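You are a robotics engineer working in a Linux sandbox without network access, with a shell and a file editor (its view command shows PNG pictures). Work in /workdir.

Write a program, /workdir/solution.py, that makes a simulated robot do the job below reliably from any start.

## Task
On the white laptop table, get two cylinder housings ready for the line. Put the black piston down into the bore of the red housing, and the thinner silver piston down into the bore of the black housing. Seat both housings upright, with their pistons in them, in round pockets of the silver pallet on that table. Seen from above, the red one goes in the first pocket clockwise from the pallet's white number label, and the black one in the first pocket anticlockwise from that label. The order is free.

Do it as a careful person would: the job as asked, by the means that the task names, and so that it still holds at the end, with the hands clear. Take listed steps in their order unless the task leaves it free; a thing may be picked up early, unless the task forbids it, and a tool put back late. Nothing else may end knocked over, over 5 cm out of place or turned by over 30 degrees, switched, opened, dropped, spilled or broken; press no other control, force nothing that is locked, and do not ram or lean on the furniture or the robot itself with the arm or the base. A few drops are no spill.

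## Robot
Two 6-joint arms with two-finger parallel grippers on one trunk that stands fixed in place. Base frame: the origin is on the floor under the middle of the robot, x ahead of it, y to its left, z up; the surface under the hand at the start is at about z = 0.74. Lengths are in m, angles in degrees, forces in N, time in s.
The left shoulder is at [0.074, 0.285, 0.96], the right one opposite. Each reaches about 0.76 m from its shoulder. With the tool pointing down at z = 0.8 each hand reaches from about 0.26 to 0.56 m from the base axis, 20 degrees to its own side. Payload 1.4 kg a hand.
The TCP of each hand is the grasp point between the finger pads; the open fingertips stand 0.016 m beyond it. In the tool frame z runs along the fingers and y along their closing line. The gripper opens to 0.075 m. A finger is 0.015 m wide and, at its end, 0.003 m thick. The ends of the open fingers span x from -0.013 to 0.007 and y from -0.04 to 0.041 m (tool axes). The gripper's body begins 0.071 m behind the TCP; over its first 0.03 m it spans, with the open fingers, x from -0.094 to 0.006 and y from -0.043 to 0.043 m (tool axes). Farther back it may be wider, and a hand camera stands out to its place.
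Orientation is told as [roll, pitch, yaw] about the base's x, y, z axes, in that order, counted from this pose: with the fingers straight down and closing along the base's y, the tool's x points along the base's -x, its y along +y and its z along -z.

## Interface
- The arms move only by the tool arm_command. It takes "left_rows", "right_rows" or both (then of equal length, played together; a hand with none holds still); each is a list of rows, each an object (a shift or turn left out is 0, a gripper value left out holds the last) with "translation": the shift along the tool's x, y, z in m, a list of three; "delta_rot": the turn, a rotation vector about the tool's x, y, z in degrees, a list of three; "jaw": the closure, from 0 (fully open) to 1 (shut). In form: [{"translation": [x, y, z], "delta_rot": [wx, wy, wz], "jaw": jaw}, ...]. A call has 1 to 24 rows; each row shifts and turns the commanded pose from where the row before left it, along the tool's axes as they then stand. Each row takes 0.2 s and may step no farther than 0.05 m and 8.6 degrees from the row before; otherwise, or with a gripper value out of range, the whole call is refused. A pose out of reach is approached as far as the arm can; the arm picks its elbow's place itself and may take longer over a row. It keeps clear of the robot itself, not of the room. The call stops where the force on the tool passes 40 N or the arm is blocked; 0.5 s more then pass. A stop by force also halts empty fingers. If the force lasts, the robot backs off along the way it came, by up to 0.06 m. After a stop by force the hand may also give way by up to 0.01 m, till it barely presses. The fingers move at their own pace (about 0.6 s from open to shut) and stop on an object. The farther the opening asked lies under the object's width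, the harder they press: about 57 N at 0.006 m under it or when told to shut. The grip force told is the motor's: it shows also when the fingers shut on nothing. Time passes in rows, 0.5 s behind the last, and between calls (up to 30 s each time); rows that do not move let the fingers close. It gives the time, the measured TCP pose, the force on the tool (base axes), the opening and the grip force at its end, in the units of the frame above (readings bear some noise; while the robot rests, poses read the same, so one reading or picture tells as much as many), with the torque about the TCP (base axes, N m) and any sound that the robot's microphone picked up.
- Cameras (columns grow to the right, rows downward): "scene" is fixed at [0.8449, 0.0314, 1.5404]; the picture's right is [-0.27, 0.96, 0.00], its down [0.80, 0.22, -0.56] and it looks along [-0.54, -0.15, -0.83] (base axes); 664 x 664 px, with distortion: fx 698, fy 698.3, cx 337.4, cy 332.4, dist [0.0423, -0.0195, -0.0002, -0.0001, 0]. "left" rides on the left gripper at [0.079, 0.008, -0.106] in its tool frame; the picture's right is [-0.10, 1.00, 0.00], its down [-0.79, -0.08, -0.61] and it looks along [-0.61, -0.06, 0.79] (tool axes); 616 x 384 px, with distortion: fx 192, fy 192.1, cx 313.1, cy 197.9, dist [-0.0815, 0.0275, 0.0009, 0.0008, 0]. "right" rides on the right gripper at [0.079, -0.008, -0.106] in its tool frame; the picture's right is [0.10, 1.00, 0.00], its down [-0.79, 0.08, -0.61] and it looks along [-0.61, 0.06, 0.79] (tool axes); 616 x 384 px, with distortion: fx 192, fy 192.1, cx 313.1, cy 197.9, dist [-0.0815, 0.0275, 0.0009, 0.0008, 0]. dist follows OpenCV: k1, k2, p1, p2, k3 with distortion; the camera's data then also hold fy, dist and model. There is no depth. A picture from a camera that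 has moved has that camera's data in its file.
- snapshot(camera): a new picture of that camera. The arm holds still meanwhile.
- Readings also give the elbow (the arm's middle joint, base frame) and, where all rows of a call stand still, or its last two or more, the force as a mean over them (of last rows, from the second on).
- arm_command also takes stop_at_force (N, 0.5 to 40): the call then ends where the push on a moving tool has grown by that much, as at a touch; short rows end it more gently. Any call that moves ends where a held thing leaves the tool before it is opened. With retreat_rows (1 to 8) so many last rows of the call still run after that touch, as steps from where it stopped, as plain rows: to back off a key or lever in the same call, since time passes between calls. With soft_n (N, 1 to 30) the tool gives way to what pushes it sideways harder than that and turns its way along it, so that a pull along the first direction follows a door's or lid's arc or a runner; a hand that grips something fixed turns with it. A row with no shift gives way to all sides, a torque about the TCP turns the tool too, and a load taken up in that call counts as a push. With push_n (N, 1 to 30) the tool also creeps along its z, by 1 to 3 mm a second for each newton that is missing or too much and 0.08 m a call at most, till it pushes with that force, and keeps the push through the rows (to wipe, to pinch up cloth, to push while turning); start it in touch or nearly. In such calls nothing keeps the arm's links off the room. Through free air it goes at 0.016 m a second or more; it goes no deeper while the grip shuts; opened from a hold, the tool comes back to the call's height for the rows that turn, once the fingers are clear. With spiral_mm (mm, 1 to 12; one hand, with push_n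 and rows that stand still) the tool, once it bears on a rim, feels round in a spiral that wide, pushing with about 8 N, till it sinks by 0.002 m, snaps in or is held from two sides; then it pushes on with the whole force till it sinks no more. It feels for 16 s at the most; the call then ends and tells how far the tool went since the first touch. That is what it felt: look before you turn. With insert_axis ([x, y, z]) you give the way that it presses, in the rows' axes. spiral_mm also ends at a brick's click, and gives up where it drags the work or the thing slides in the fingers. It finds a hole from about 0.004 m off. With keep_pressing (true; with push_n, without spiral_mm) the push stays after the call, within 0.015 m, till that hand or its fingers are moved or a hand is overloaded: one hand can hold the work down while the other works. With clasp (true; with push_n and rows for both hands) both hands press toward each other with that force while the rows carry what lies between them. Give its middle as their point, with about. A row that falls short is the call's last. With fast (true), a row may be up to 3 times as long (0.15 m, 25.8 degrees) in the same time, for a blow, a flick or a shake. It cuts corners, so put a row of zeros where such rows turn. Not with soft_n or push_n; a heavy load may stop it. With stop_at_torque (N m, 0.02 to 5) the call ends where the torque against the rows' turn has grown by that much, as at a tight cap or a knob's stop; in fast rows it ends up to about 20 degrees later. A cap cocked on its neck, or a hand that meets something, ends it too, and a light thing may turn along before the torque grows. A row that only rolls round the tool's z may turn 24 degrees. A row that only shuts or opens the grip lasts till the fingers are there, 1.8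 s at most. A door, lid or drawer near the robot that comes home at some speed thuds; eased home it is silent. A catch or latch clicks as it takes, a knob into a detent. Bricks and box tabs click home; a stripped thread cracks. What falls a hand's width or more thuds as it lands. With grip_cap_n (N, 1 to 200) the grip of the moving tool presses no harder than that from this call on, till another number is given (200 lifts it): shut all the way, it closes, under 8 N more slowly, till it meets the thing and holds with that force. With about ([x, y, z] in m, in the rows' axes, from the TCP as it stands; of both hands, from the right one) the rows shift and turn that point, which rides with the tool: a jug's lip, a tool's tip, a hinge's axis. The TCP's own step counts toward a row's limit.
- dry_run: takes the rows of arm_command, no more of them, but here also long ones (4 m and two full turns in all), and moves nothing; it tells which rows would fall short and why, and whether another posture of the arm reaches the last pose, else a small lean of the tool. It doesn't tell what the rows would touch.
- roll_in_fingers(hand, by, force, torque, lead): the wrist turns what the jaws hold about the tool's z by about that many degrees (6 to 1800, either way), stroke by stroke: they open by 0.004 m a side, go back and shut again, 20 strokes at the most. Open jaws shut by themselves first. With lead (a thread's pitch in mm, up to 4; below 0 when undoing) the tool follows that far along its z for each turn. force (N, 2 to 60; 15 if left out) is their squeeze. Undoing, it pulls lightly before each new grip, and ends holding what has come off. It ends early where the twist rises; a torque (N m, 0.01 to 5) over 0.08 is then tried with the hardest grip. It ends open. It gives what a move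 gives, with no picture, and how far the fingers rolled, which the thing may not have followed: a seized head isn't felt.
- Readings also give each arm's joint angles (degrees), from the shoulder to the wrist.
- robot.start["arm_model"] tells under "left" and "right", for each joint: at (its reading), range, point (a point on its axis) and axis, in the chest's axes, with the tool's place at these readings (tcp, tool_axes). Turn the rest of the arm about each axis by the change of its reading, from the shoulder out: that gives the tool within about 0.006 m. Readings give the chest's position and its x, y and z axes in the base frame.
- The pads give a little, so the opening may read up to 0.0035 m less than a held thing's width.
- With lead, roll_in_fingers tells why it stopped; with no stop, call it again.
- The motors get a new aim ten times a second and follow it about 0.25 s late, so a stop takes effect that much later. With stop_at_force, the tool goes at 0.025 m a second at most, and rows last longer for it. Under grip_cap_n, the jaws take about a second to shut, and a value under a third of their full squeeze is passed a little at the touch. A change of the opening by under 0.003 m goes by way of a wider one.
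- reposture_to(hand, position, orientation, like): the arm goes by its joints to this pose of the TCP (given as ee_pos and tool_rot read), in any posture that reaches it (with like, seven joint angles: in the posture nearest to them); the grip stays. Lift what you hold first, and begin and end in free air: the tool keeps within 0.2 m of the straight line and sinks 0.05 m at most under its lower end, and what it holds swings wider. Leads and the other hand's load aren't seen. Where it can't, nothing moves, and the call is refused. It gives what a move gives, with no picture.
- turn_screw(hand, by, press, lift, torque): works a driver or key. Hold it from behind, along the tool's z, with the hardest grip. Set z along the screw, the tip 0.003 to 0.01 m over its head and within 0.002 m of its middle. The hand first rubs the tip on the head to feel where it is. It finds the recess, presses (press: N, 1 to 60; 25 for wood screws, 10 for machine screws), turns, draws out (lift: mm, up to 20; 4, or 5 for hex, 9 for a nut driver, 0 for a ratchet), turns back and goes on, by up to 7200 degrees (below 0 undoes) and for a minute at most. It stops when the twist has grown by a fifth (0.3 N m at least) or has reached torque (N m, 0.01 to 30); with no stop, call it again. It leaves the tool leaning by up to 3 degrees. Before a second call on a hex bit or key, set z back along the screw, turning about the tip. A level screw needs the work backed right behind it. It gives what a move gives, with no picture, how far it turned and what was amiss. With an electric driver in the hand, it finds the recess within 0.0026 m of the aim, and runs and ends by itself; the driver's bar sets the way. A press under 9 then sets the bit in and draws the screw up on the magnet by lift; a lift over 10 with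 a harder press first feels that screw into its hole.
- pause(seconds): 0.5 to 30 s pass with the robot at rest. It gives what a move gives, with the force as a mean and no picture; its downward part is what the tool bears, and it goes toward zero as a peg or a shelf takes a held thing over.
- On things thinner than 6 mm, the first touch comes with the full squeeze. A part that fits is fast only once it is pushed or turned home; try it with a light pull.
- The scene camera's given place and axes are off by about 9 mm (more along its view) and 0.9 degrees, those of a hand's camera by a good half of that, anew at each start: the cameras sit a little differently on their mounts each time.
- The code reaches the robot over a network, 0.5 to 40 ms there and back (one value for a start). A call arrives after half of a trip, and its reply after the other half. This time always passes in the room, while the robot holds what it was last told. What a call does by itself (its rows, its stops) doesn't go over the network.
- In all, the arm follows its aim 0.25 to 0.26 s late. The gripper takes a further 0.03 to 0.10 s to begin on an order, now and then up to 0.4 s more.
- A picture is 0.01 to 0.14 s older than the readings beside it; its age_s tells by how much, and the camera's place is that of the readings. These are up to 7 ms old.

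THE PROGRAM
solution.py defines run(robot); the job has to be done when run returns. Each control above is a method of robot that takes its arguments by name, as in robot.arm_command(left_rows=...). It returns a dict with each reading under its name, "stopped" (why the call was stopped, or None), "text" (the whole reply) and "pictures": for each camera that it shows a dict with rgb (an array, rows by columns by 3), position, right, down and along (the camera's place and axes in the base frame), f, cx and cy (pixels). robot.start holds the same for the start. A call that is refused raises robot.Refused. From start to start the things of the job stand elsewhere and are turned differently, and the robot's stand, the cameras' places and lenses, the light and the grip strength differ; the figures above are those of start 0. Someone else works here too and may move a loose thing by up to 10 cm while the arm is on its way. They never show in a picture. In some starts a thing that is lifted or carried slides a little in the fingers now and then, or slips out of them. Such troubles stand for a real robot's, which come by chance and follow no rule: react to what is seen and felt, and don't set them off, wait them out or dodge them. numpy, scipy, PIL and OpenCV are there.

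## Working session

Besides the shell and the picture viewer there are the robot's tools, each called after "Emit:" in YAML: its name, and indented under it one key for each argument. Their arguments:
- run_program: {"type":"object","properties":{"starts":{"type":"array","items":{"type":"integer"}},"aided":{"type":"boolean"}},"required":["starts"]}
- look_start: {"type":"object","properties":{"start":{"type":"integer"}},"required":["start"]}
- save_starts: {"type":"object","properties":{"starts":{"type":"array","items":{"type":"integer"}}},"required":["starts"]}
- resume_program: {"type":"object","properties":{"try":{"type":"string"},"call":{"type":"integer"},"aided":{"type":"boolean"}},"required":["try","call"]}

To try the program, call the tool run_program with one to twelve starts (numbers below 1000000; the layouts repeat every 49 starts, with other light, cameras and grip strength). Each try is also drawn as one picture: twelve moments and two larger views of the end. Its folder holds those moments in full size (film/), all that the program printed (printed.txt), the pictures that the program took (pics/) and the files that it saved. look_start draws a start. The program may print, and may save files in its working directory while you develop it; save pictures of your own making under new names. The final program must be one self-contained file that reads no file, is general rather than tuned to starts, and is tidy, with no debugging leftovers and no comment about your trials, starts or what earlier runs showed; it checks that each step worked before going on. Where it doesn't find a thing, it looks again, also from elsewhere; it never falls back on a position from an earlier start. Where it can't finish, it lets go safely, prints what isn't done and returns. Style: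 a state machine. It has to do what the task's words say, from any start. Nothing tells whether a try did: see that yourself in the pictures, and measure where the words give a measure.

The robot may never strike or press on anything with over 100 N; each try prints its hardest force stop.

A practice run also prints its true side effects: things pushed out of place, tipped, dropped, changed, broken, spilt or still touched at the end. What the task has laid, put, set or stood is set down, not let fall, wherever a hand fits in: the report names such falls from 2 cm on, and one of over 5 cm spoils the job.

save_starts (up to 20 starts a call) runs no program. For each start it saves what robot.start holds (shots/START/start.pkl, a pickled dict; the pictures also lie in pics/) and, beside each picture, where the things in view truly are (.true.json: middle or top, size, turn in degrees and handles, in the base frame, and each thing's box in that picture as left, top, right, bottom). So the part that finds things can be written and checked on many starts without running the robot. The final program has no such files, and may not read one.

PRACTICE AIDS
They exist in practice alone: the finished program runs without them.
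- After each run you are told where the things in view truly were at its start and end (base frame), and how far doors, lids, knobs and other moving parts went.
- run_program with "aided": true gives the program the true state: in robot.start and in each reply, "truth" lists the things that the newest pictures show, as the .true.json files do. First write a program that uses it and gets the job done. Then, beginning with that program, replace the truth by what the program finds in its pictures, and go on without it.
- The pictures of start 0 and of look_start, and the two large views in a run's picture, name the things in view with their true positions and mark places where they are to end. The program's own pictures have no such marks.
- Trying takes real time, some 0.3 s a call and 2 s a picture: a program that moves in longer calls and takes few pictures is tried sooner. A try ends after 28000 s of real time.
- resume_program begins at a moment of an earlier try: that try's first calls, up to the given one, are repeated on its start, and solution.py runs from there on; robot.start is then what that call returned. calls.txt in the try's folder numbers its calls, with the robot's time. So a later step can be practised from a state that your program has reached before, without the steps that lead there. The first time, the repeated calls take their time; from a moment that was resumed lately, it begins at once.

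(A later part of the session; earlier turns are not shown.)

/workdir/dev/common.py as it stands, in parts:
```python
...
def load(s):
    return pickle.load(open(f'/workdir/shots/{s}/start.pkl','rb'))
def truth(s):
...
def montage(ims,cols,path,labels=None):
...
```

View /workdir/pics/a.png

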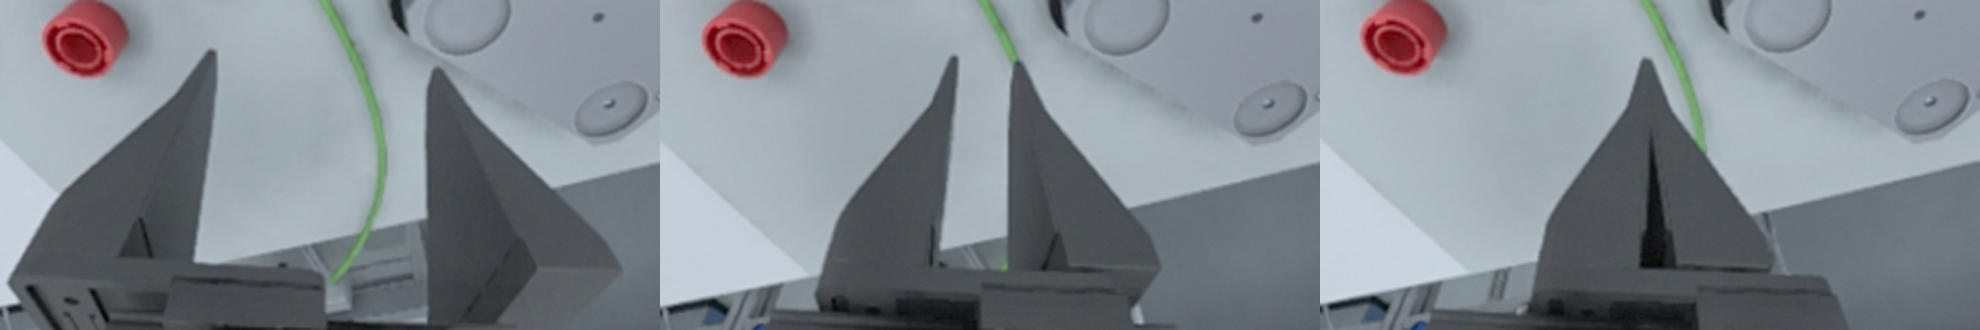

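View /workdir/pics/b.png

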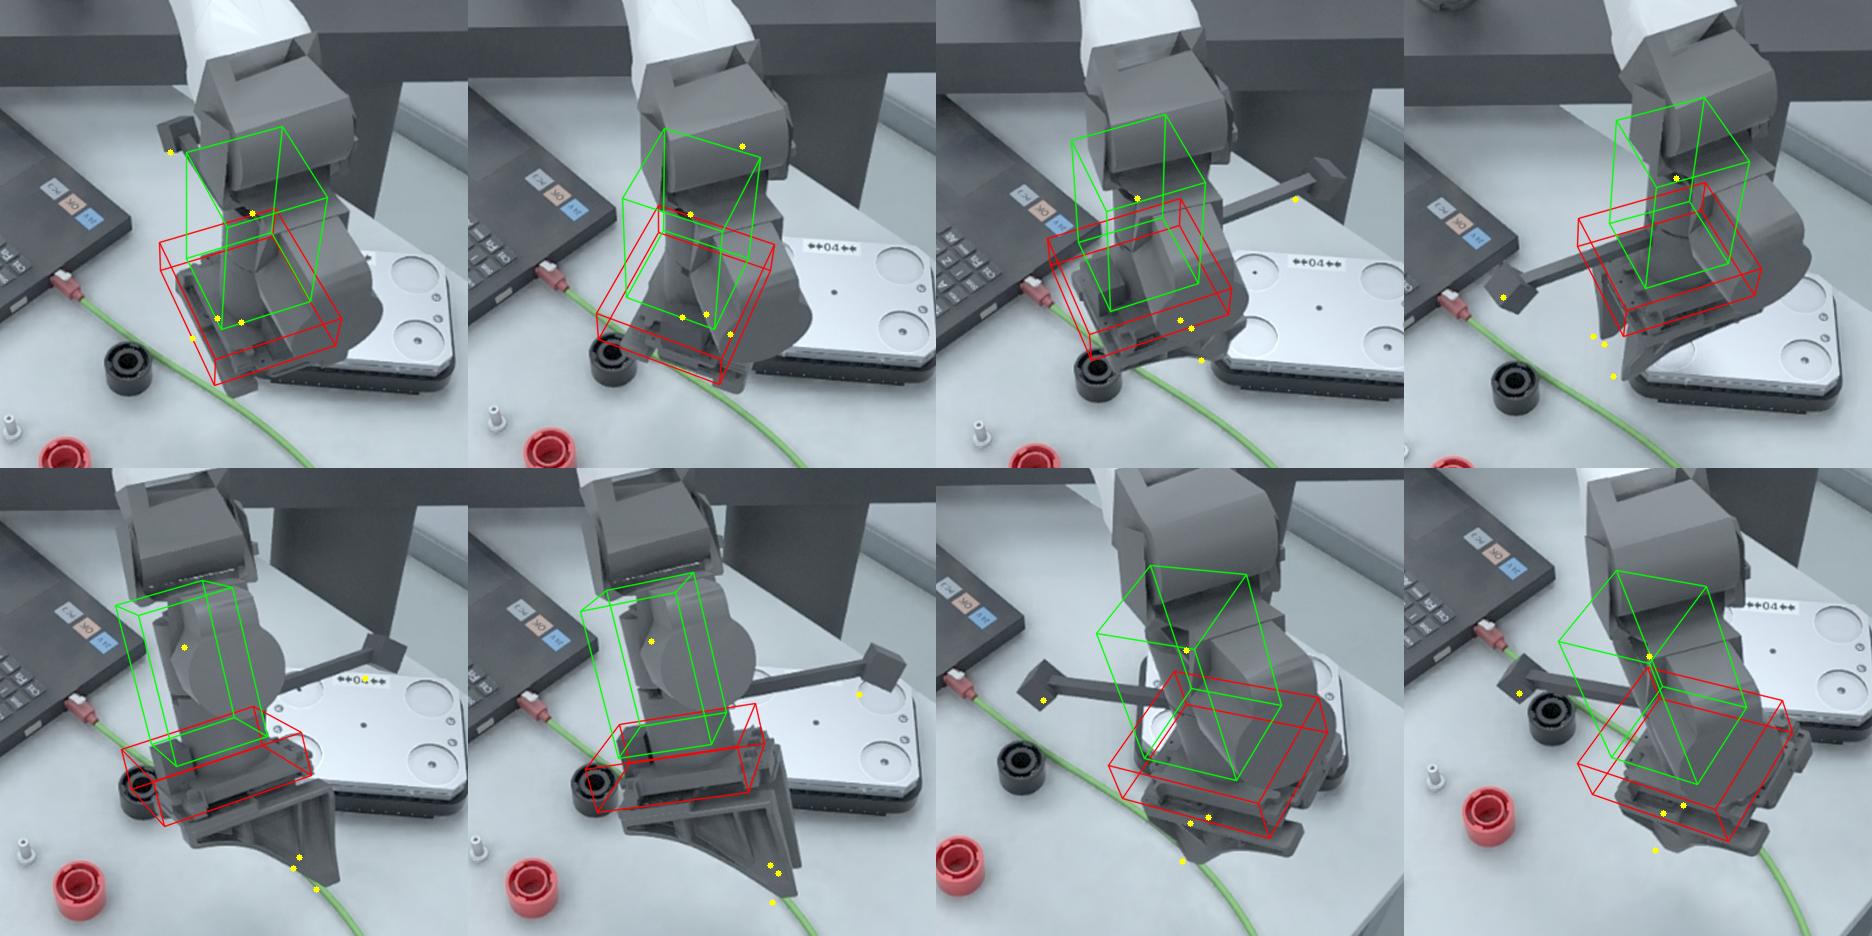

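```bash
cd /workdir; ls; ls dev runs; cat dev/xlib.py
```

```text
dev
pics
runs
shots
solution.py
start0
dev:
cam.py
common.py
fit0.py
kin.py
lay.py
palavg.npy
palavg.py
plot.py
reach.py
summ.py
t1.pkl
t1.py
t2.pkl
t2.py
t3.py
t4.py
t5.py
xlib.py

runs:
002_start1
005_start0
006_start0
007_start10
007_start2
007_start26
007_start35
008_start2
008_start26
008_start35
009_start2
009_start35
import numpy as np, pickle, cv2
from scipy.spatial.transform import Rotation as Rot
np.set_printoptions(precision=4,suppress=True,linewidth=200)
R0=np.diag([-1.,1,-1])
def rot_of(rpy): return Rot.from_euler('xyz',rpy,degrees=True).as_matrix()@R0
def rv(v): return cv2.Rodrigues(np.array(v,float))[0]
def lg(R): return Rot.from_matrix(R).as_rotvec()
class Kin:
    def __init__(s,m,chest=np.array([0,0,0.96])):
        s.idx=[0,1,3,4,5,6]
        s.at=np.radians(np.array(m['at'])[s.idx]); s.rng=np.radians(np.array(m['range'])[s.idx])
        s.pt=np.array(m['point'])[s.idx]+chest; s.ax=np.array(m['axis'])[s.idx]; s.ax/=np.linalg.norm(s.ax,axis=1)[:,None]
        s.tcp=np.array(m['tcp'])+chest; s.R=Rot.from_matrix(np.array(m['tool_axes']).T).as_matrix()
    def fk(s,q,jac=False):
        R=np.eye(3);t=np.zeros(3);P=[];A=[]
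        for i in range(6):
            p=R@s.pt[i]+t;a=R@s.ax[i];P.append(p);A.append(a)
            Ri=rv(a*(q[i]-s.at[i])); t=Ri@(t-p)+p; R=Ri@R
        p=R@s.tcp+t
        if jac:
            A=np.array(A);return p,R@s.R,np.vstack([np.cross(A,p-np.array(P)).T,A.T])
        return p,R@s.R
    def ik(s,p,R,q):
        q=np.array(q,float)
        for _ in range(100):
            p0,R0_,J=s.fk(q,True)
            e=np.r_[p-p0,lg(R@R0_.T)]
            if np.abs(e).max()<1e-7: break
            d=np.linalg.solve(J.T@J+1e-6*np.eye(6),J.T@e); q+=d*min(1,0.2/np.abs(d).max())
        return q
    def read(s,r,h):
        q0=np.radians(np.array(r[h+'_joint angles'])[s.idx]);q=q0.copy()
        p=np.array(r[h+'_ee_pos']);R=rot_of(r[h+'_tool_rot'])
        for _ in range(2):
            p0,R0_,J=s.fk(q,True)
            w=np.r_[[1/1e-4]*3,[1/np.radians(.1)]*3]
            A=np.vstack([J*w[:,None],np.eye(6)/np.radians(.1)])
            b=np.r_[np.r_[p-p0,lg(R@R0_.T)]*w,(q0-q)/np.radians(.1)]
            q+=np.linalg.lstsq(A,b,rcond=None)[0]
        return q
class X:
    def __init__(s,robot,h='right'):
        s.robot=robot;s.h=h;s.k=Kin(robot.start['arm_model'][h]);s.log=[]
        s.r=robot.start;s.cp=np.array(s.r[h+'_ee_pos']);s.cR=rot_of(s.r[h+'_tool_rot']);s.q=s.k.read(s.r,h);s.qc=s.k.ik(s.cp,s.cR,s.q)
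        s.log.append(dict(tag='start',r=robot.start,q=s.q,qc=s.qc))
    def poses(s,PR,tag='',jaw=None,**kw):
        rows=[]
        for p,R in PR:
            rows.append({'translation':(s.cR.T@(p-s.cp)).tolist(),'delta_rot':np.degrees(lg(s.cR.T@R)).tolist()})
            if jaw is not None: rows[-1]['jaw']=jaw
            s.cp,s.cR=np.array(p),R
            s.qc=s.k.ik(s.cp,s.cR,s.qc)
        s.r=s.robot.arm_command(**{s.h+'_rows':rows},**kw); s.q=s.k.read(s.r,s.h)
        s.log.append(dict(tag=tag,r=s.r,q=s.q,qc=s.qc.copy(),cp=s.cp,cR=s.cR))
        if s.r['stopped']: print(tag,'STOPPED',s.r['stopped'])
        for l in s.r['text'].split('\n'):
            if 'out of reach' in l: print(tag,l)
        return s.r
    def go(s,p,R,tag='',step=0.03,**kw):
        p=np.array(p,float);w=lg(s.cR.T@R)
        n=int(max(1,np.ceil(np.linalg.norm(p-s.cp)/step),np.ceil(np.degrees(np.linalg.norm(w))/8)))
        return s.poses([(s.cp+(p-s.cp)*i/n,s.cR@rv(w*i/n)) for i in range(1,n+1)],tag,**kw)
    def joints(s,Q,tag='',**kw): return s.poses([s.k.fk(q) for q in Q],tag,**kw)
    def goq(s,p,R,tag='',**kw):
        q1=s.k.ik(np.array(p,float),R,s.qc);n=int(max(1,np.ceil(np.abs(q1-s.qc).max()/np.radians(4))))
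        Q=[s.qc+(q1-s.qc)*i/n for i in range(1,n+1)]
        for i in range(0,n,24): s.joints(Q[i:i+24],tag,**kw)
    def snap(s,tag='',cam=None):
        r=s.robot.snapshot(camera=cam or s.h); s.log.append(dict(tag=tag,r=s.r,q=s.q,qc=s.qc.copy(),snap=r)); return r
    def save(s): pickle.dump(s.log,open('log.pkl','wb'))
def tool(az,lean=0,roll=0):
    return rv([0,0,np.radians(az)])@rv([0,-np.radians(lean),0])@R0@rv([0,0,np.radians(roll)])

def park(robot,h):
    y=X(robot,h);q=y.qc.copy();q1=np.radians([-25,-10,110,60,90,0])
    n=int(np.ceil(np.abs(q1-q).max()/np.radians(5)))
    y.joints([q+(q1-q)*i/n for i in range(1,n+1)],'park')
def azim(p): return np.degrees(np.arctan2(p[1]+.3,p[0]-.06))
def thing(robot,name):
    for t in robot.start['truth']:
        if t['name']==name: return np.array(t.get('centre',t.get('top')))
```

```bash
cd /workdir; cat dev/common.py dev/cam.py dev/fit0.py dev/plot.py; cat dev/t4.py
```

```text
import json,pickle,glob,numpy as np,cv2
def load(s):
    return pickle.load(open(f'/workdir/shots/{s}/start.pkl','rb'))
def truth(s):
    T={}
    for c in ('scene','left','right'):
        try: t=json.load(open(f'/workdir/shots/{s}/pics/000_{c}.true.json'))['things']
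        except: continue
        for x in t:
            key=x['name']
            p=x.get('centre',x.get('top'))
            T.setdefault(key,[])
            if not any(np.allclose(p,y.get('centre',y.get('top'))) for y in T[key]): T[key].append(x)
    return T
def montage(ims,cols,path,labels=None):
    h=max(i.shape[0] for i in ims);w=max(i.shape[1] for i in ims)
    rows=(len(ims)+cols-1)//cols
    M=np.zeros((rows*h,cols*w,3),np.uint8)
    for k,i in enumerate(ims):
        i=np.ascontiguousarray(i).copy()
        if i.ndim==2: i=np.dstack([i]*3)
        if labels: cv2.putText(i,str(labels[k]),(4,18),0,0.6,(255,255,0),2)
        M[k//cols*h:k//cols*h+i.shape[0],k%cols*w:k%cols*w+i.shape[1]]=i
    cv2.imwrite(path,M[:,:,::-1])
import numpy as np,cv2
class Cam:
    def __init__(s,p):
        s.rgb=p['rgb'];s.t=np.array(p['position'],float)
        R=np.array([p['right'],p['down'],p['along']]).T;u,_,v=np.linalg.svd(R);s.R=u@v
        s.f=np.array([p['f'],p['fy']]);s.c=np.array([p['cx'],p['cy']]);s.d=np.array(p['dist'])
    def proj(s,P):
        return s.projc((np.asarray(P)-s.t)@s.R)
    def projc(s,X):
        x=X[...,0]/X[...,2];y=X[...,1]/X[...,2];r2=x*x+y*y;k1,k2,p1,p2,k3=s.d
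        g=1+r2*(k1+r2*(k2+r2*k3))
        return np.stack([x*g+2*p1*x*y+p2*(r2+2*x*x),y*g+p1*(r2+2*y*y)+2*p2*x*y],-1)*s.f+s.c
    def ortho(s,o,ex,ey,xs,ys,img=None):
        P=np.asarray(o)+xs[None,:,None]*ex+ys[:,None,None]*ey
        uv=s.proj(P).astype(np.float32)
        return cv2.remap(s.rgb if img is None else img,uv[...,0],uv[...,1],cv2.INTER_CUBIC)
import numpy as np,cv2
from cam import Cam
from xlib import rv,lg
def circle(c,r,n,pol,a0=0,a1=2*np.pi):
    a=a0+(np.arange(n)+.5)/n*(a1-a0);u=np.c_[np.cos(a),np.sin(a),0*a]
    return np.c_[np.add(c,r*u),np.c_[-u[:,1],u[:,0],0*a],u,np.full(n,pol)]
def seg(a,b,n,out,pol):
    a=np.array(a,float);b=np.array(b,float);t=(np.arange(n)+.5)/n
    return np.c_[a+t[:,None]*(b-a),np.tile((b-a)/np.linalg.norm(b-a),(n,1)),np.tile(out,(n,1)),np.full(n,pol)]
def poly(P,step,pol):
    o=[]
    for a,b in zip(P,np.roll(P,-1,0)):
        d=np.r_[b-a,0];L=np.linalg.norm(d);o.append(seg([*a,0],[*b,0],max(2,int(L/step)),np.array([d[1],-d[0],0])/L,pol))
    return o
def pallet_parts():
    o={}
    for sx in(-1,1):
        for sy in (-1,1):
            o['pocket%d%d'%(sx,sy)]=circle([.034*sx,.0555*sy,.00025],.0206,48,1)
            o['screw%d%d'%(sx,sy)]=circle([.011*sx,.0725*sy,0],.0041,12,1)
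    o['hole']=circle([0,0,0],.0026,12,1)
    for k,s in enumerate(poly(np.array([[.041,-.0232],[.0566,-.0232],[.0566,.0272],[.041,.0272]]),.002,-1)): o['label%d'%k]=s
    a,b,c=.0572,.0823,.011
    for k,s in enumerate(poly(np.array([[a,-b+c],[a,b-c],[a-c,b],[-a+c,b],[-a,b-c],[-a,-b+c],[-a+c,-b],[a-c,-b]]),.004,0)): o['out%d'%k]=s
    return o
def gray(c):
    if not hasattr(c,'g'): c.g=c.rgb[...,1].astype(np.float32)
    return c.g
def search(c,E,p,R,reach):
    P=p+E[:,:3]@R.T;uv=c.proj(P);t=c.proj(P+1e-4*E[:,3:6]@R.T)-uv;t/=np.linalg.norm(t,axis=1)[:,None]
    n=np.c_[t[:,1],-t[:,0]];n*=np.sign(np.sum(n*(c.proj(P+1e-4*E[:,6:9]@R.T)-uv),1))[:,None]
    s=np.arange(-reach-1,reach+1.01,.5)
    prof=0
    for k in(-.7,0,.7):
        xy=(uv[:,None]+s[None,:,None]*n[:,None]+k*t[:,None]).astype(np.float32)
        prof=prof+cv2.remap(gray(c),xy[...,0],xy[...,1],cv2.INTER_CUBIC,borderMode=cv2.BORDER_REPLICATE)/3
    g=prof[:,2:]-prof[:,:-2];s=s[1:-1];pol=E[:,9:10]
    g=np.where(pol==0,np.abs(g),g*pol)
    m=g[:,1:-1];peak=(m>=g[:,:-2])&(m>=g[:,2:])&(m>0)
    sc=np.where(peak,m*np.exp(-.5*(s[1:-1]/reach)**2),0);k=sc.argmax(1);i=np.arange(len(k))
    a,b,d=g[i,k],g[i,k+1],g[i,k+2]
    off=s[k+1]+.25*(a-d)/np.minimum(a-2*b+d,-1e-6)
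    h,w=gray(c).shape
    ok=(sc.max(1)>0)&(uv[:,0]>3)&(uv[:,1]>3)&(uv[:,0]<w-4)&(uv[:,1]<h-4)&((P-c.t)@c.R[:,2]>0.02)
    if hasattr(c,'mask'): ok&=c.mask[np.clip(uv[:,1],0,h-1).astype(int),np.clip(uv[:,0],0,w-1).astype(int)]==0
    return P,uv,n,np.where(ok,off,0),np.where(ok,b,0)
def fit(c,model,p,R,sig,reaches=(6,6,4,4,2.5,2.5,1.5,1.5,1.5)):
    p0,R0=p.copy(),R.copy()
    for reach in reaches:
        E=model((c.t-p)@R)
        P,uv,n,off,st=search(c,E,p,R,reach)
        D=[np.tile(e,(len(P),1)) for e in np.eye(3)]+[np.cross(e,P-p) for e in np.eye(3)]
        J=np.array([np.sum((c.proj(P+1e-5*d)-uv)*n,1)/1e-5 for d in D]).T
        w0=st**2/(st**2+6**2);x=np.zeros(6);pr=np.r_[p0-p,lg(R0@R.T)];I=np.diag(1/np.array(sig)**2)
        for k in range(5):
            w=w0/(1+((off-J@x)/(reach*.25 if k else reach))**2)/0.5**2
            H=J.T@(J*w[:,None])+I;x=np.linalg.solve(H,J.T@(w*off)+I@pr)
        p=p+x[:3];R=rv(x[3:])@R
    return p,R,dict(uv=uv,n=n,res=off-J@x,w=w*.25,cov=np.linalg.inv(H),E=E,st=st)
def overlay(c,info,z=3,pad=10,size=None):
    uv=info['uv'];lo=np.maximum(uv.min(0)-pad,0).astype(int);hi=np.minimum(uv.max(0)+pad,c.rgb.shape[1::-1]).astype(int)
    if size: z=size/max(hi-lo)
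    im=cv2.resize(c.rgb[lo[1]:hi[1],lo[0]:hi[0]],None,fx=z,fy=z,interpolation=cv2.INTER_CUBIC)
    for a,w in zip(uv,info['w']): cv2.circle(im,tuple((((a-lo+.5)*z-.5)*8).astype(int)),8,(0,255,0) if w>.3 else (255,0,0),-1,cv2.LINE_AA,3)
    return im
def template(res):
    k=4;xs=(np.arange(int(.18/res)*k)+.5)*res/k;xs-=xs.mean();X,Y=np.meshgrid(xs,xs)
    T=np.zeros_like(X);ax,ay=np.abs(X),np.abs(Y)
    r=np.hypot(ax-.034,ay-.0555);T-=np.where(r<.021,.35*np.exp((r-.021)/.003),0)
    T-=.4*(np.hypot(ax-.011,ay-.0725)<.004)+.8*(np.hypot(X,Y)<.003)
    T+=.35*((abs(X-.0487)<.0077)&(abs(Y-.002)<.025))-.8*((abs(X-.0487)<.003)&(abs(Y-.002)<.021))
    M=(ax<.057)&(ay<.082)&(ax+ay<.128)
    f=lambda a:cv2.resize(a.astype(np.float32),None,fx=1/k,fy=1/k,interpolation=cv2.INTER_AREA)
    return f(T),f(M)
def find_pallet(c,ctr,half,res=.002):
    xs=np.arange(-half,half,res)
    g=np.log(c.ortho([*ctr,.781],np.array([1,0,0]),np.array([0,1,0]),xs,xs,cv2.GaussianBlur(gray(c),(0,0),.6)).clip(0)+15)
    g=np.clip(g-cv2.medianBlur(cv2.medianBlur(g,5),5),-.12,.12)
    T,M=template(res);T=np.clip(T-cv2.medianBlur(cv2.medianBlur(T,5),5),-.12,.12);T=cv2.GaussianBlur(T,(0,0),.7);n=len(T);best=(-1,)
    for a in range(0,360,4):
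        A=cv2.getRotationMatrix2D(((n-1)/2,(n-1)/2),-a,1);Ta=cv2.warpAffine(T,A,(n,n))
        r=cv2.matchTemplate(g,Ta,cv2.TM_CCORR)/np.sum(Ta**2);_,v,_,l=cv2.minMaxLoc(r)
        if v>best[0]: best=(v,np.array([ctr[0]+xs[0]+(l[0]+(n-1)/2)*res,ctr[1]+xs[0]+(l[1]+(n-1)/2)*res,.781]),a)
    return best
import numpy as np,cv2
def plot(series,w=500,h=350,title=''):
    im=np.full((h,w,3),255,np.uint8)
    X=np.concatenate([np.asarray(s[0],float) for s in series]);Y=np.concatenate([np.asarray(s[1],float) for s in series])
    x0,x1,y0,y1=X.min(),X.max()+1e-9,Y.min(),Y.max()+1e-9
    f=lambda x,y:(int(50+(x-x0)/(x1-x0)*(w-60)),int(h-25-(y-y0)/(y1-y0)*(h-50)))
    for t in np.linspace(0,1,5):
        cv2.line(im,f(x0,y0+t*(y1-y0)),f(x1,y0+t*(y1-y0)),(220,220,220));cv2.putText(im,'%.2f'%(y0+t*(y1-y0)),(0,f(x0,y0+t*(y1-y0))[1]),0,0.4,(0,0,0))
        cv2.putText(im,'%.2f'%(x0+t*(x1-x0)),(f(x0+t*(x1-x0),y0)[0]-25,h-8),0,0.4,(0,0,0))
    cols=[(255,0,0),(0,0,255),(0,160,0),(200,0,200),(0,180,180),(120,120,0)]
    for k,s in enumerate(series):
        P=[f(a,b) for a,b in zip(s[0],s[1])]
        if len(s)<3:
            for a,b in zip(P,P[1:]): cv2.line(im,a,b,cols[k%6],1,cv2.LINE_AA)
        for a in P: cv2.circle(im,a,2,cols[k%6],-1)
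    cv2.putText(im,title,(60,14),0,0.5,(0,0,0))
    return im
from common import *;from fit0 import *
from xlib import *
from scipy.optimize import least_squares
np.set_printoptions(precision=2)
E=np.vstack(list(pallet_parts().values()))
out=pickle.load(open('t2.pkl','rb'));D={}
for s,q,qc,c,p,R,info,pt,Rt,r in out:
    p,R,info=fit(c,lambda e:E,p,R,[.02]*3+[.1]*3,(2.5,1.5,1.5))
    D.setdefault(s,[]).append((q,qc,R.T@(c.t-p),R.T@c.R,c,pt,Rt,r))
K={s:Kin(load(s)['arm_model']['right']) for s in D}
def grav(k,q):
    p,R,J=k.fk(q,True);A=J[3:].T
    Rr=np.eye(3);t=np.zeros(3);P=[]
    for i in range(6):
        a=Rr@k.ax[i];pp=Rr@k.pt[i]+t;P.append(pp);Ri=rv(a*(q[i]-k.at[i]));t=Ri@(t-pp)+pp;Rr=Ri@Rr
    M=[((P[1]+P[2])/2,1.4,1),((P[2]+P[3])/2,1.0,2),(P[4],.45,3),(P[5],.35,4),(p+R@[-.044,0,-.1],.7,5)]
    return np.array([sum(A[j]@np.cross(x-P[j],[0,0,-9.8*m]) for x,m,l in M if l>=j) for j in range(6)])
for s in D: D[s]=[d+(grav(K[s],d[0]),) for d in D[s]]
S=list(D)


def solve(s,mode):
    k=K[s];x=np.zeros(39);qm=np.mean([d[0] for d in D[s]],0)
    for it in range(10):
        A=[];b=[];rr=[];y=x
        for q,qc,tc,Rc,c,pt,Rt,r,g in D[s]:
            p0,R0_=k.fk(q);tm=R0_.T@(c.t-p0);Rm=R0_.T@c.R
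            sg=np.tanh((qc-q)/.002)
            qq=q+y[:6]+x[15:21]*g-np.radians([.16,.04,.04,.03,.09,.06])*sg+x[21:27]*(q-qm)
            p1,R1,J=k.fk(qq,True);cp=p1+R1@(tm+y[6:9])+x[27:30];cR=rv(x[30:33])@R1@rv(y[9:12])@Rm
            Rp=rv([0,0,y[14]])@Rt;pp=pt+[y[12],y[13],0]
            e=np.r_[(Rp@tc+pp-cp),lg(Rp@Rc@cR.T)]
            J[:3]+=np.cross(J[3:].T,cp-p1).T
            H=np.zeros((6,39));o=0;H[:,o:o+6]=J;H[:3,o+6:o+9]=R1;H[3:,o+9:o+12]=R1;H[0,o+12]=H[1,o+13]=-1;H[:3,o+14]=-np.cross([0,0,1],Rp@tc);H[5,o+14]=-1
            if 'f' in mode:H[:,15:21]=J*g
            if 'g' in mode:H[:,21:27]=J*(q-qm)
            if 'b' in mode:H[:3,27:30]=np.eye(3)
            if 'r' in mode:H[3:,30:33]=np.eye(3)
            d=pp-cp;M=np.eye(6);M[:3,3:]=-np.array([[0,-d[2],d[1]],[d[2],0,-d[0]],[-d[1],d[0],0]]);e=M@e;H=M@H
            w=1/np.r_[[.0008]*3,[.002]*3];w=w/np.sqrt(1+np.mean((e*w)**2)/4)
            A.append(H*w[:,None]);b.append(e*w);rr.append(np.r_[e[:3]*1000,np.degrees(e[3:])])
        w=1/np.r_[[.06]*6,[.005]*3,[.008]*3,.0004,.0004,.005,[.05]*12,[.03]*3,[.05]*9]
        A.append(np.diag(w));b.append(-x*w)
        x=x+np.linalg.lstsq(np.vstack(A),np.concatenate(b),rcond=None)[0]
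    print(s,mode,'rms',np.array(rr).std(0),'off',np.degrees(y[:6]),'m',y[6:9]*1000,'f',np.degrees(x[15:21]) if 'f' in mode else '','g',x[21:27]*100 if 'g' in mode else '',x[27:30]*1000 if 'b' in mode else '',np.degrees(x[30:33]) if 'r' in mode else '')
for s in (26,2,35):
    for m in ('','f','g','b','br','fg'): solve(s,m)
```

View /workdir/start0/pics/000_scene.png

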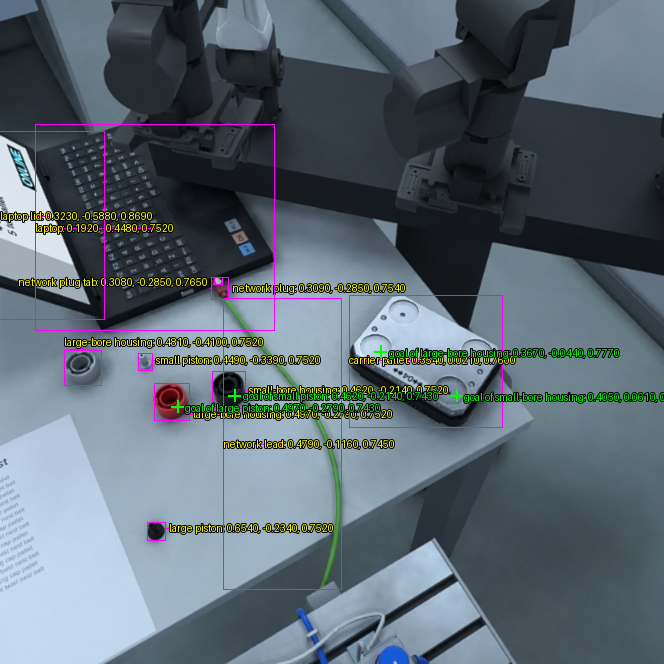

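```bash
cd /workdir/dev; python -c "
from common import *
T=truth(0)
for k,v in T.items():
    for x in v: print(k,{a:b for a,b in x.items() if a not in('name','box')})
s=load(0); print(s['arm_model']['right']); print(s['arm_model']['left'])
"; ls /workdir/pics
```

```text
large piston {'centre': [0.654, -0.234, 0.752], 'size': [0.02, 0.019, 0.024], 'yaw': -20.0, 'tilt': 0, 'foot_top_z': [0.74, 0.764]}
housing red {'top': [0.497, -0.279, 0.743], 'size': [0.021, 0.021], 'yaw': -120.0}
small piston {'centre': [0.449, -0.339, 0.752], 'size': [0.016, 0.016, 0.024], 'yaw': -133.0, 'tilt': 0, 'foot_top_z': [0.74, 0.764]}
housing black {'top': [0.462, -0.214, 0.743], 'size': [0.017, 0.017], 'yaw': -99.0}
large-bore housing {'centre': [0.497, -0.279, 0.752], 'size': [0.04, 0.04, 0.025], 'yaw': -130.0, 'tilt': 0, 'foot_top_z': [0.74, 0.765]}
large-bore housing {'centre': [0.481, -0.41, 0.752], 'size': [0.04, 0.04, 0.025], 'yaw': 135.0, 'tilt': 0, 'foot_top_z': [0.74, 0.765]}
fourth pocket of pallet 04 {'top': [0.367, -0.044, 0.777], 'size': [0.042, 0.042], 'yaw': -20.0}
small-bore housing {'centre': [0.462, -0.214, 0.752], 'size': [0.04, 0.04, 0.025], 'yaw': -5.0, 'tilt': 0, 'foot_top_z': [0.74, 0.765]}
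second pocket of pallet 04 {'top': [0.405, 0.061, 0.777], 'size': [0.042, 0.042], 'yaw': -20.0}
carrier pallet {'centre': [0.354, 0.021, 0.76], 'size': [0.124, 0.177, 0.041], 'yaw': -20.0, 'tilt': 0, 'foot_top_z': [0.74, 0.781]}
network plug tab {'centre': [0.308, -0.285, 0.765], 'handles': [[0.311, -0.283, 0.768]], 'moves': 'turns', 'axis': [-0.68, 0.73, 0.0], 'pivot': [0.301, -0.292, 0.761], 'now': -0.0, 'shut_open': [0.0, 18.0]}
network plug {'centre': [0.309, -0.285, 0.754], 'size': [0.046, 0.014, 0.012], 'yaw': -137.0, 'tilt': 0, 'foot_top_z': [0.748, 0.76]}
laptop {'centre': [0.192, -0.448, 0.752], 'size': [0.37, 0.262, 0.024], 'yaw': -137.0, 'tilt': 0, 'foot_top_z': [0.74, 0.764]}
network lead {'centre': [0.479, -0.116, 0.745], 'corners': [[0.327, -0.268, 0.754], [0.668, -0.03, 0.75], [0.668, -0.03, 0.75], [0.327, -0.268, 0.754]], 'top_z': 0.754}
laptop lid {'centre': [0.323, -0.588, 0.869], 'handles': [[0.37, -0.639, 0.968]], 'moves': 'turns', 'axis': [0.73, 0.68, 0.0], 'pivot': [0.273, -0.535, 0.769], 'now': 125.1, 'shut_open': [0.0, 135.0]}
{'at': [8.04, 2.79, 0.0, 95.21, 82.06, 89.57, 8.07], 'range': [[-148.0, 173.0], [-88.0, 118.0], [0.0, 0.0], [2.0, 175.0], [-88.0, 88.0], [2.0, 178.0], [-118.0, 118.0]], 'point': [[0.06, -0.3, -0.0409], [0.0798, -0.2972, 0.0], [0.0798, -0.2972, 0.0], [0.0925, -0.2954, 0.2637], [0.341, -0.2603, 0.289], [0.3801, -0.2548, 0.215], [0.3409, -0.26, 0.1797]], 'axis': [[0.0, 0.0, 1.0], [-0.1399, 0.9902, 0.0], [0.0, 0.0, 0.0], [-0.1399, 0.9902, 0.0], [-0.1399, 0.9902, 0.0], [-0.9902, -0.1399, 0.0011], [-0.0021, 0.0073, -1.0]], 'slides': [False, False, False, False, False, False, False], 'tcp': [0.2966, -0.2591, 0.0488], 'tool_axes': [[-1.0, 0.0004, 0.0021], [0.0005, 1.0, 0.0073], [-0.0021, 0.0073, -1.0]]}
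{'at': [46.97, 22.66, 0.0, 77.42, 79.62, 89.56, 46.68], 'range': [[-148.0, 173.0], [-88.0, 118.0], [0.0, 0.0], [2.0, 175.0], [-88.0, 88.0], [2.0, 178.0], [-118.0, 118.0]], 'point': [[0.06, 0.3, -0.0409], [0.0736, 0.2854, 0.0], [0.0736, 0.2854, 0.0], [0.143, 0.211, 0.2436], [0.3148, 0.027, 0.2598], [0.342, -0.0021, 0.186], [0.315, 0.0264, 0.1505]], 'axis': [[0.0, 0.0, -1.0], [0.731, 0.6824, 0.0], [0.0, 0.0, 0.0], [0.731, 0.6824, 0.0], [0.731, 0.6824, 0.0], [0.6824, -0.731, 0.0051], [0.0021, 0.009, 1.0]], 'slides': [False, False, False, False, False, False, False], 'tcp': [0.2707, 0.0255, 0.0196], 'tool_axes': [[-1.0, 0.0051, 0.0021], [0.0051, 0.9999, -0.009], [-0.0021, -0.009, -1.0]]}
a.png
b.png
m0.png
m1.png
m2.png
m3.png
m4.png
```

```bash
cd /workdir/dev; cat t5.py | head -40; python - <<'E'
from common import *
import pickle
ims=[]
for s in (35,2):
    L=pickle.load(open(f'/workdir/runs/009_start{s}/log.pkl','rb'))
    S=[e for e in L if 'snap' in e][:5]
    for e in (S[0],S[4]):
        im=e['snap']['pictures']['right']['rgb']
        ims.append(cv2.resize(im[0:215,190:450],None,fx=2.6,fy=2.6,interpolation=cv2.INTER_CUBIC))
montage(ims,2,'/workdir/pics/a.png')
E
```

```text
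from common import *;from cam import *;from xlib import *
import itertools
L=pickle.load(open('../runs/009_start35/log.pkl','rb'))
S=[e for e in L if 'snap' in e]
ims=[cv2.resize((255*(S[i]['snap']['pictures']['right']['rgb'][150:300,170:470]/255)**.6).astype(np.uint8),None,fx=2.2,fy=2.2,interpolation=cv2.INTER_CUBIC) for i in (0,2,4)]
montage(ims,3,'../pics/a.png')
ims=[]
for e in [S[i] for i in (5,6,7,9,11,12,13,15)]:
    c=Cam(e['snap']['pictures']['scene']);p=np.array(e['r']['right_ee_pos']);R=rot_of(e['r']['right_tool_rot'])
    m=c.proj(p+R@[-.02,0,-.12]).astype(int);z=1.3;lo=m-180
    im=cv2.warpAffine((255*(c.rgb/255)**.55).astype(np.uint8),np.float32([[z,0,-lo[0]*z],[0,z,-lo[1]*z]]),(468,468),flags=cv2.INTER_CUBIC)
    f=lambda P:tuple(((c.proj(p+R@np.array(P))-lo)*z).astype(int))
    for box,col in ((((-.094,.006),(-.043,.043),(-.101,-.071)),(255,0,0)),(((-.075,-.013),(-.031,.031),(-.2,-.101)),(0,255,0))):
        V=list(itertools.product(*box))
        for a,b in itertools.combinations(V,2):
            if sum(x!=y for x,y in zip(a,b))==1: cv2.line(im,f(a),f(b),col,1,cv2.LINE_AA)
    for P in ([0,0,0],[.079,-.008,-.106],[0,.02,.016],[0,-.02,.016],[-.044,0,-.1663]): cv2.circle(im,f(P),3,(255,255,0),-1)
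    ims.append(im)
montage(ims,4,'../pics/b.png')
```

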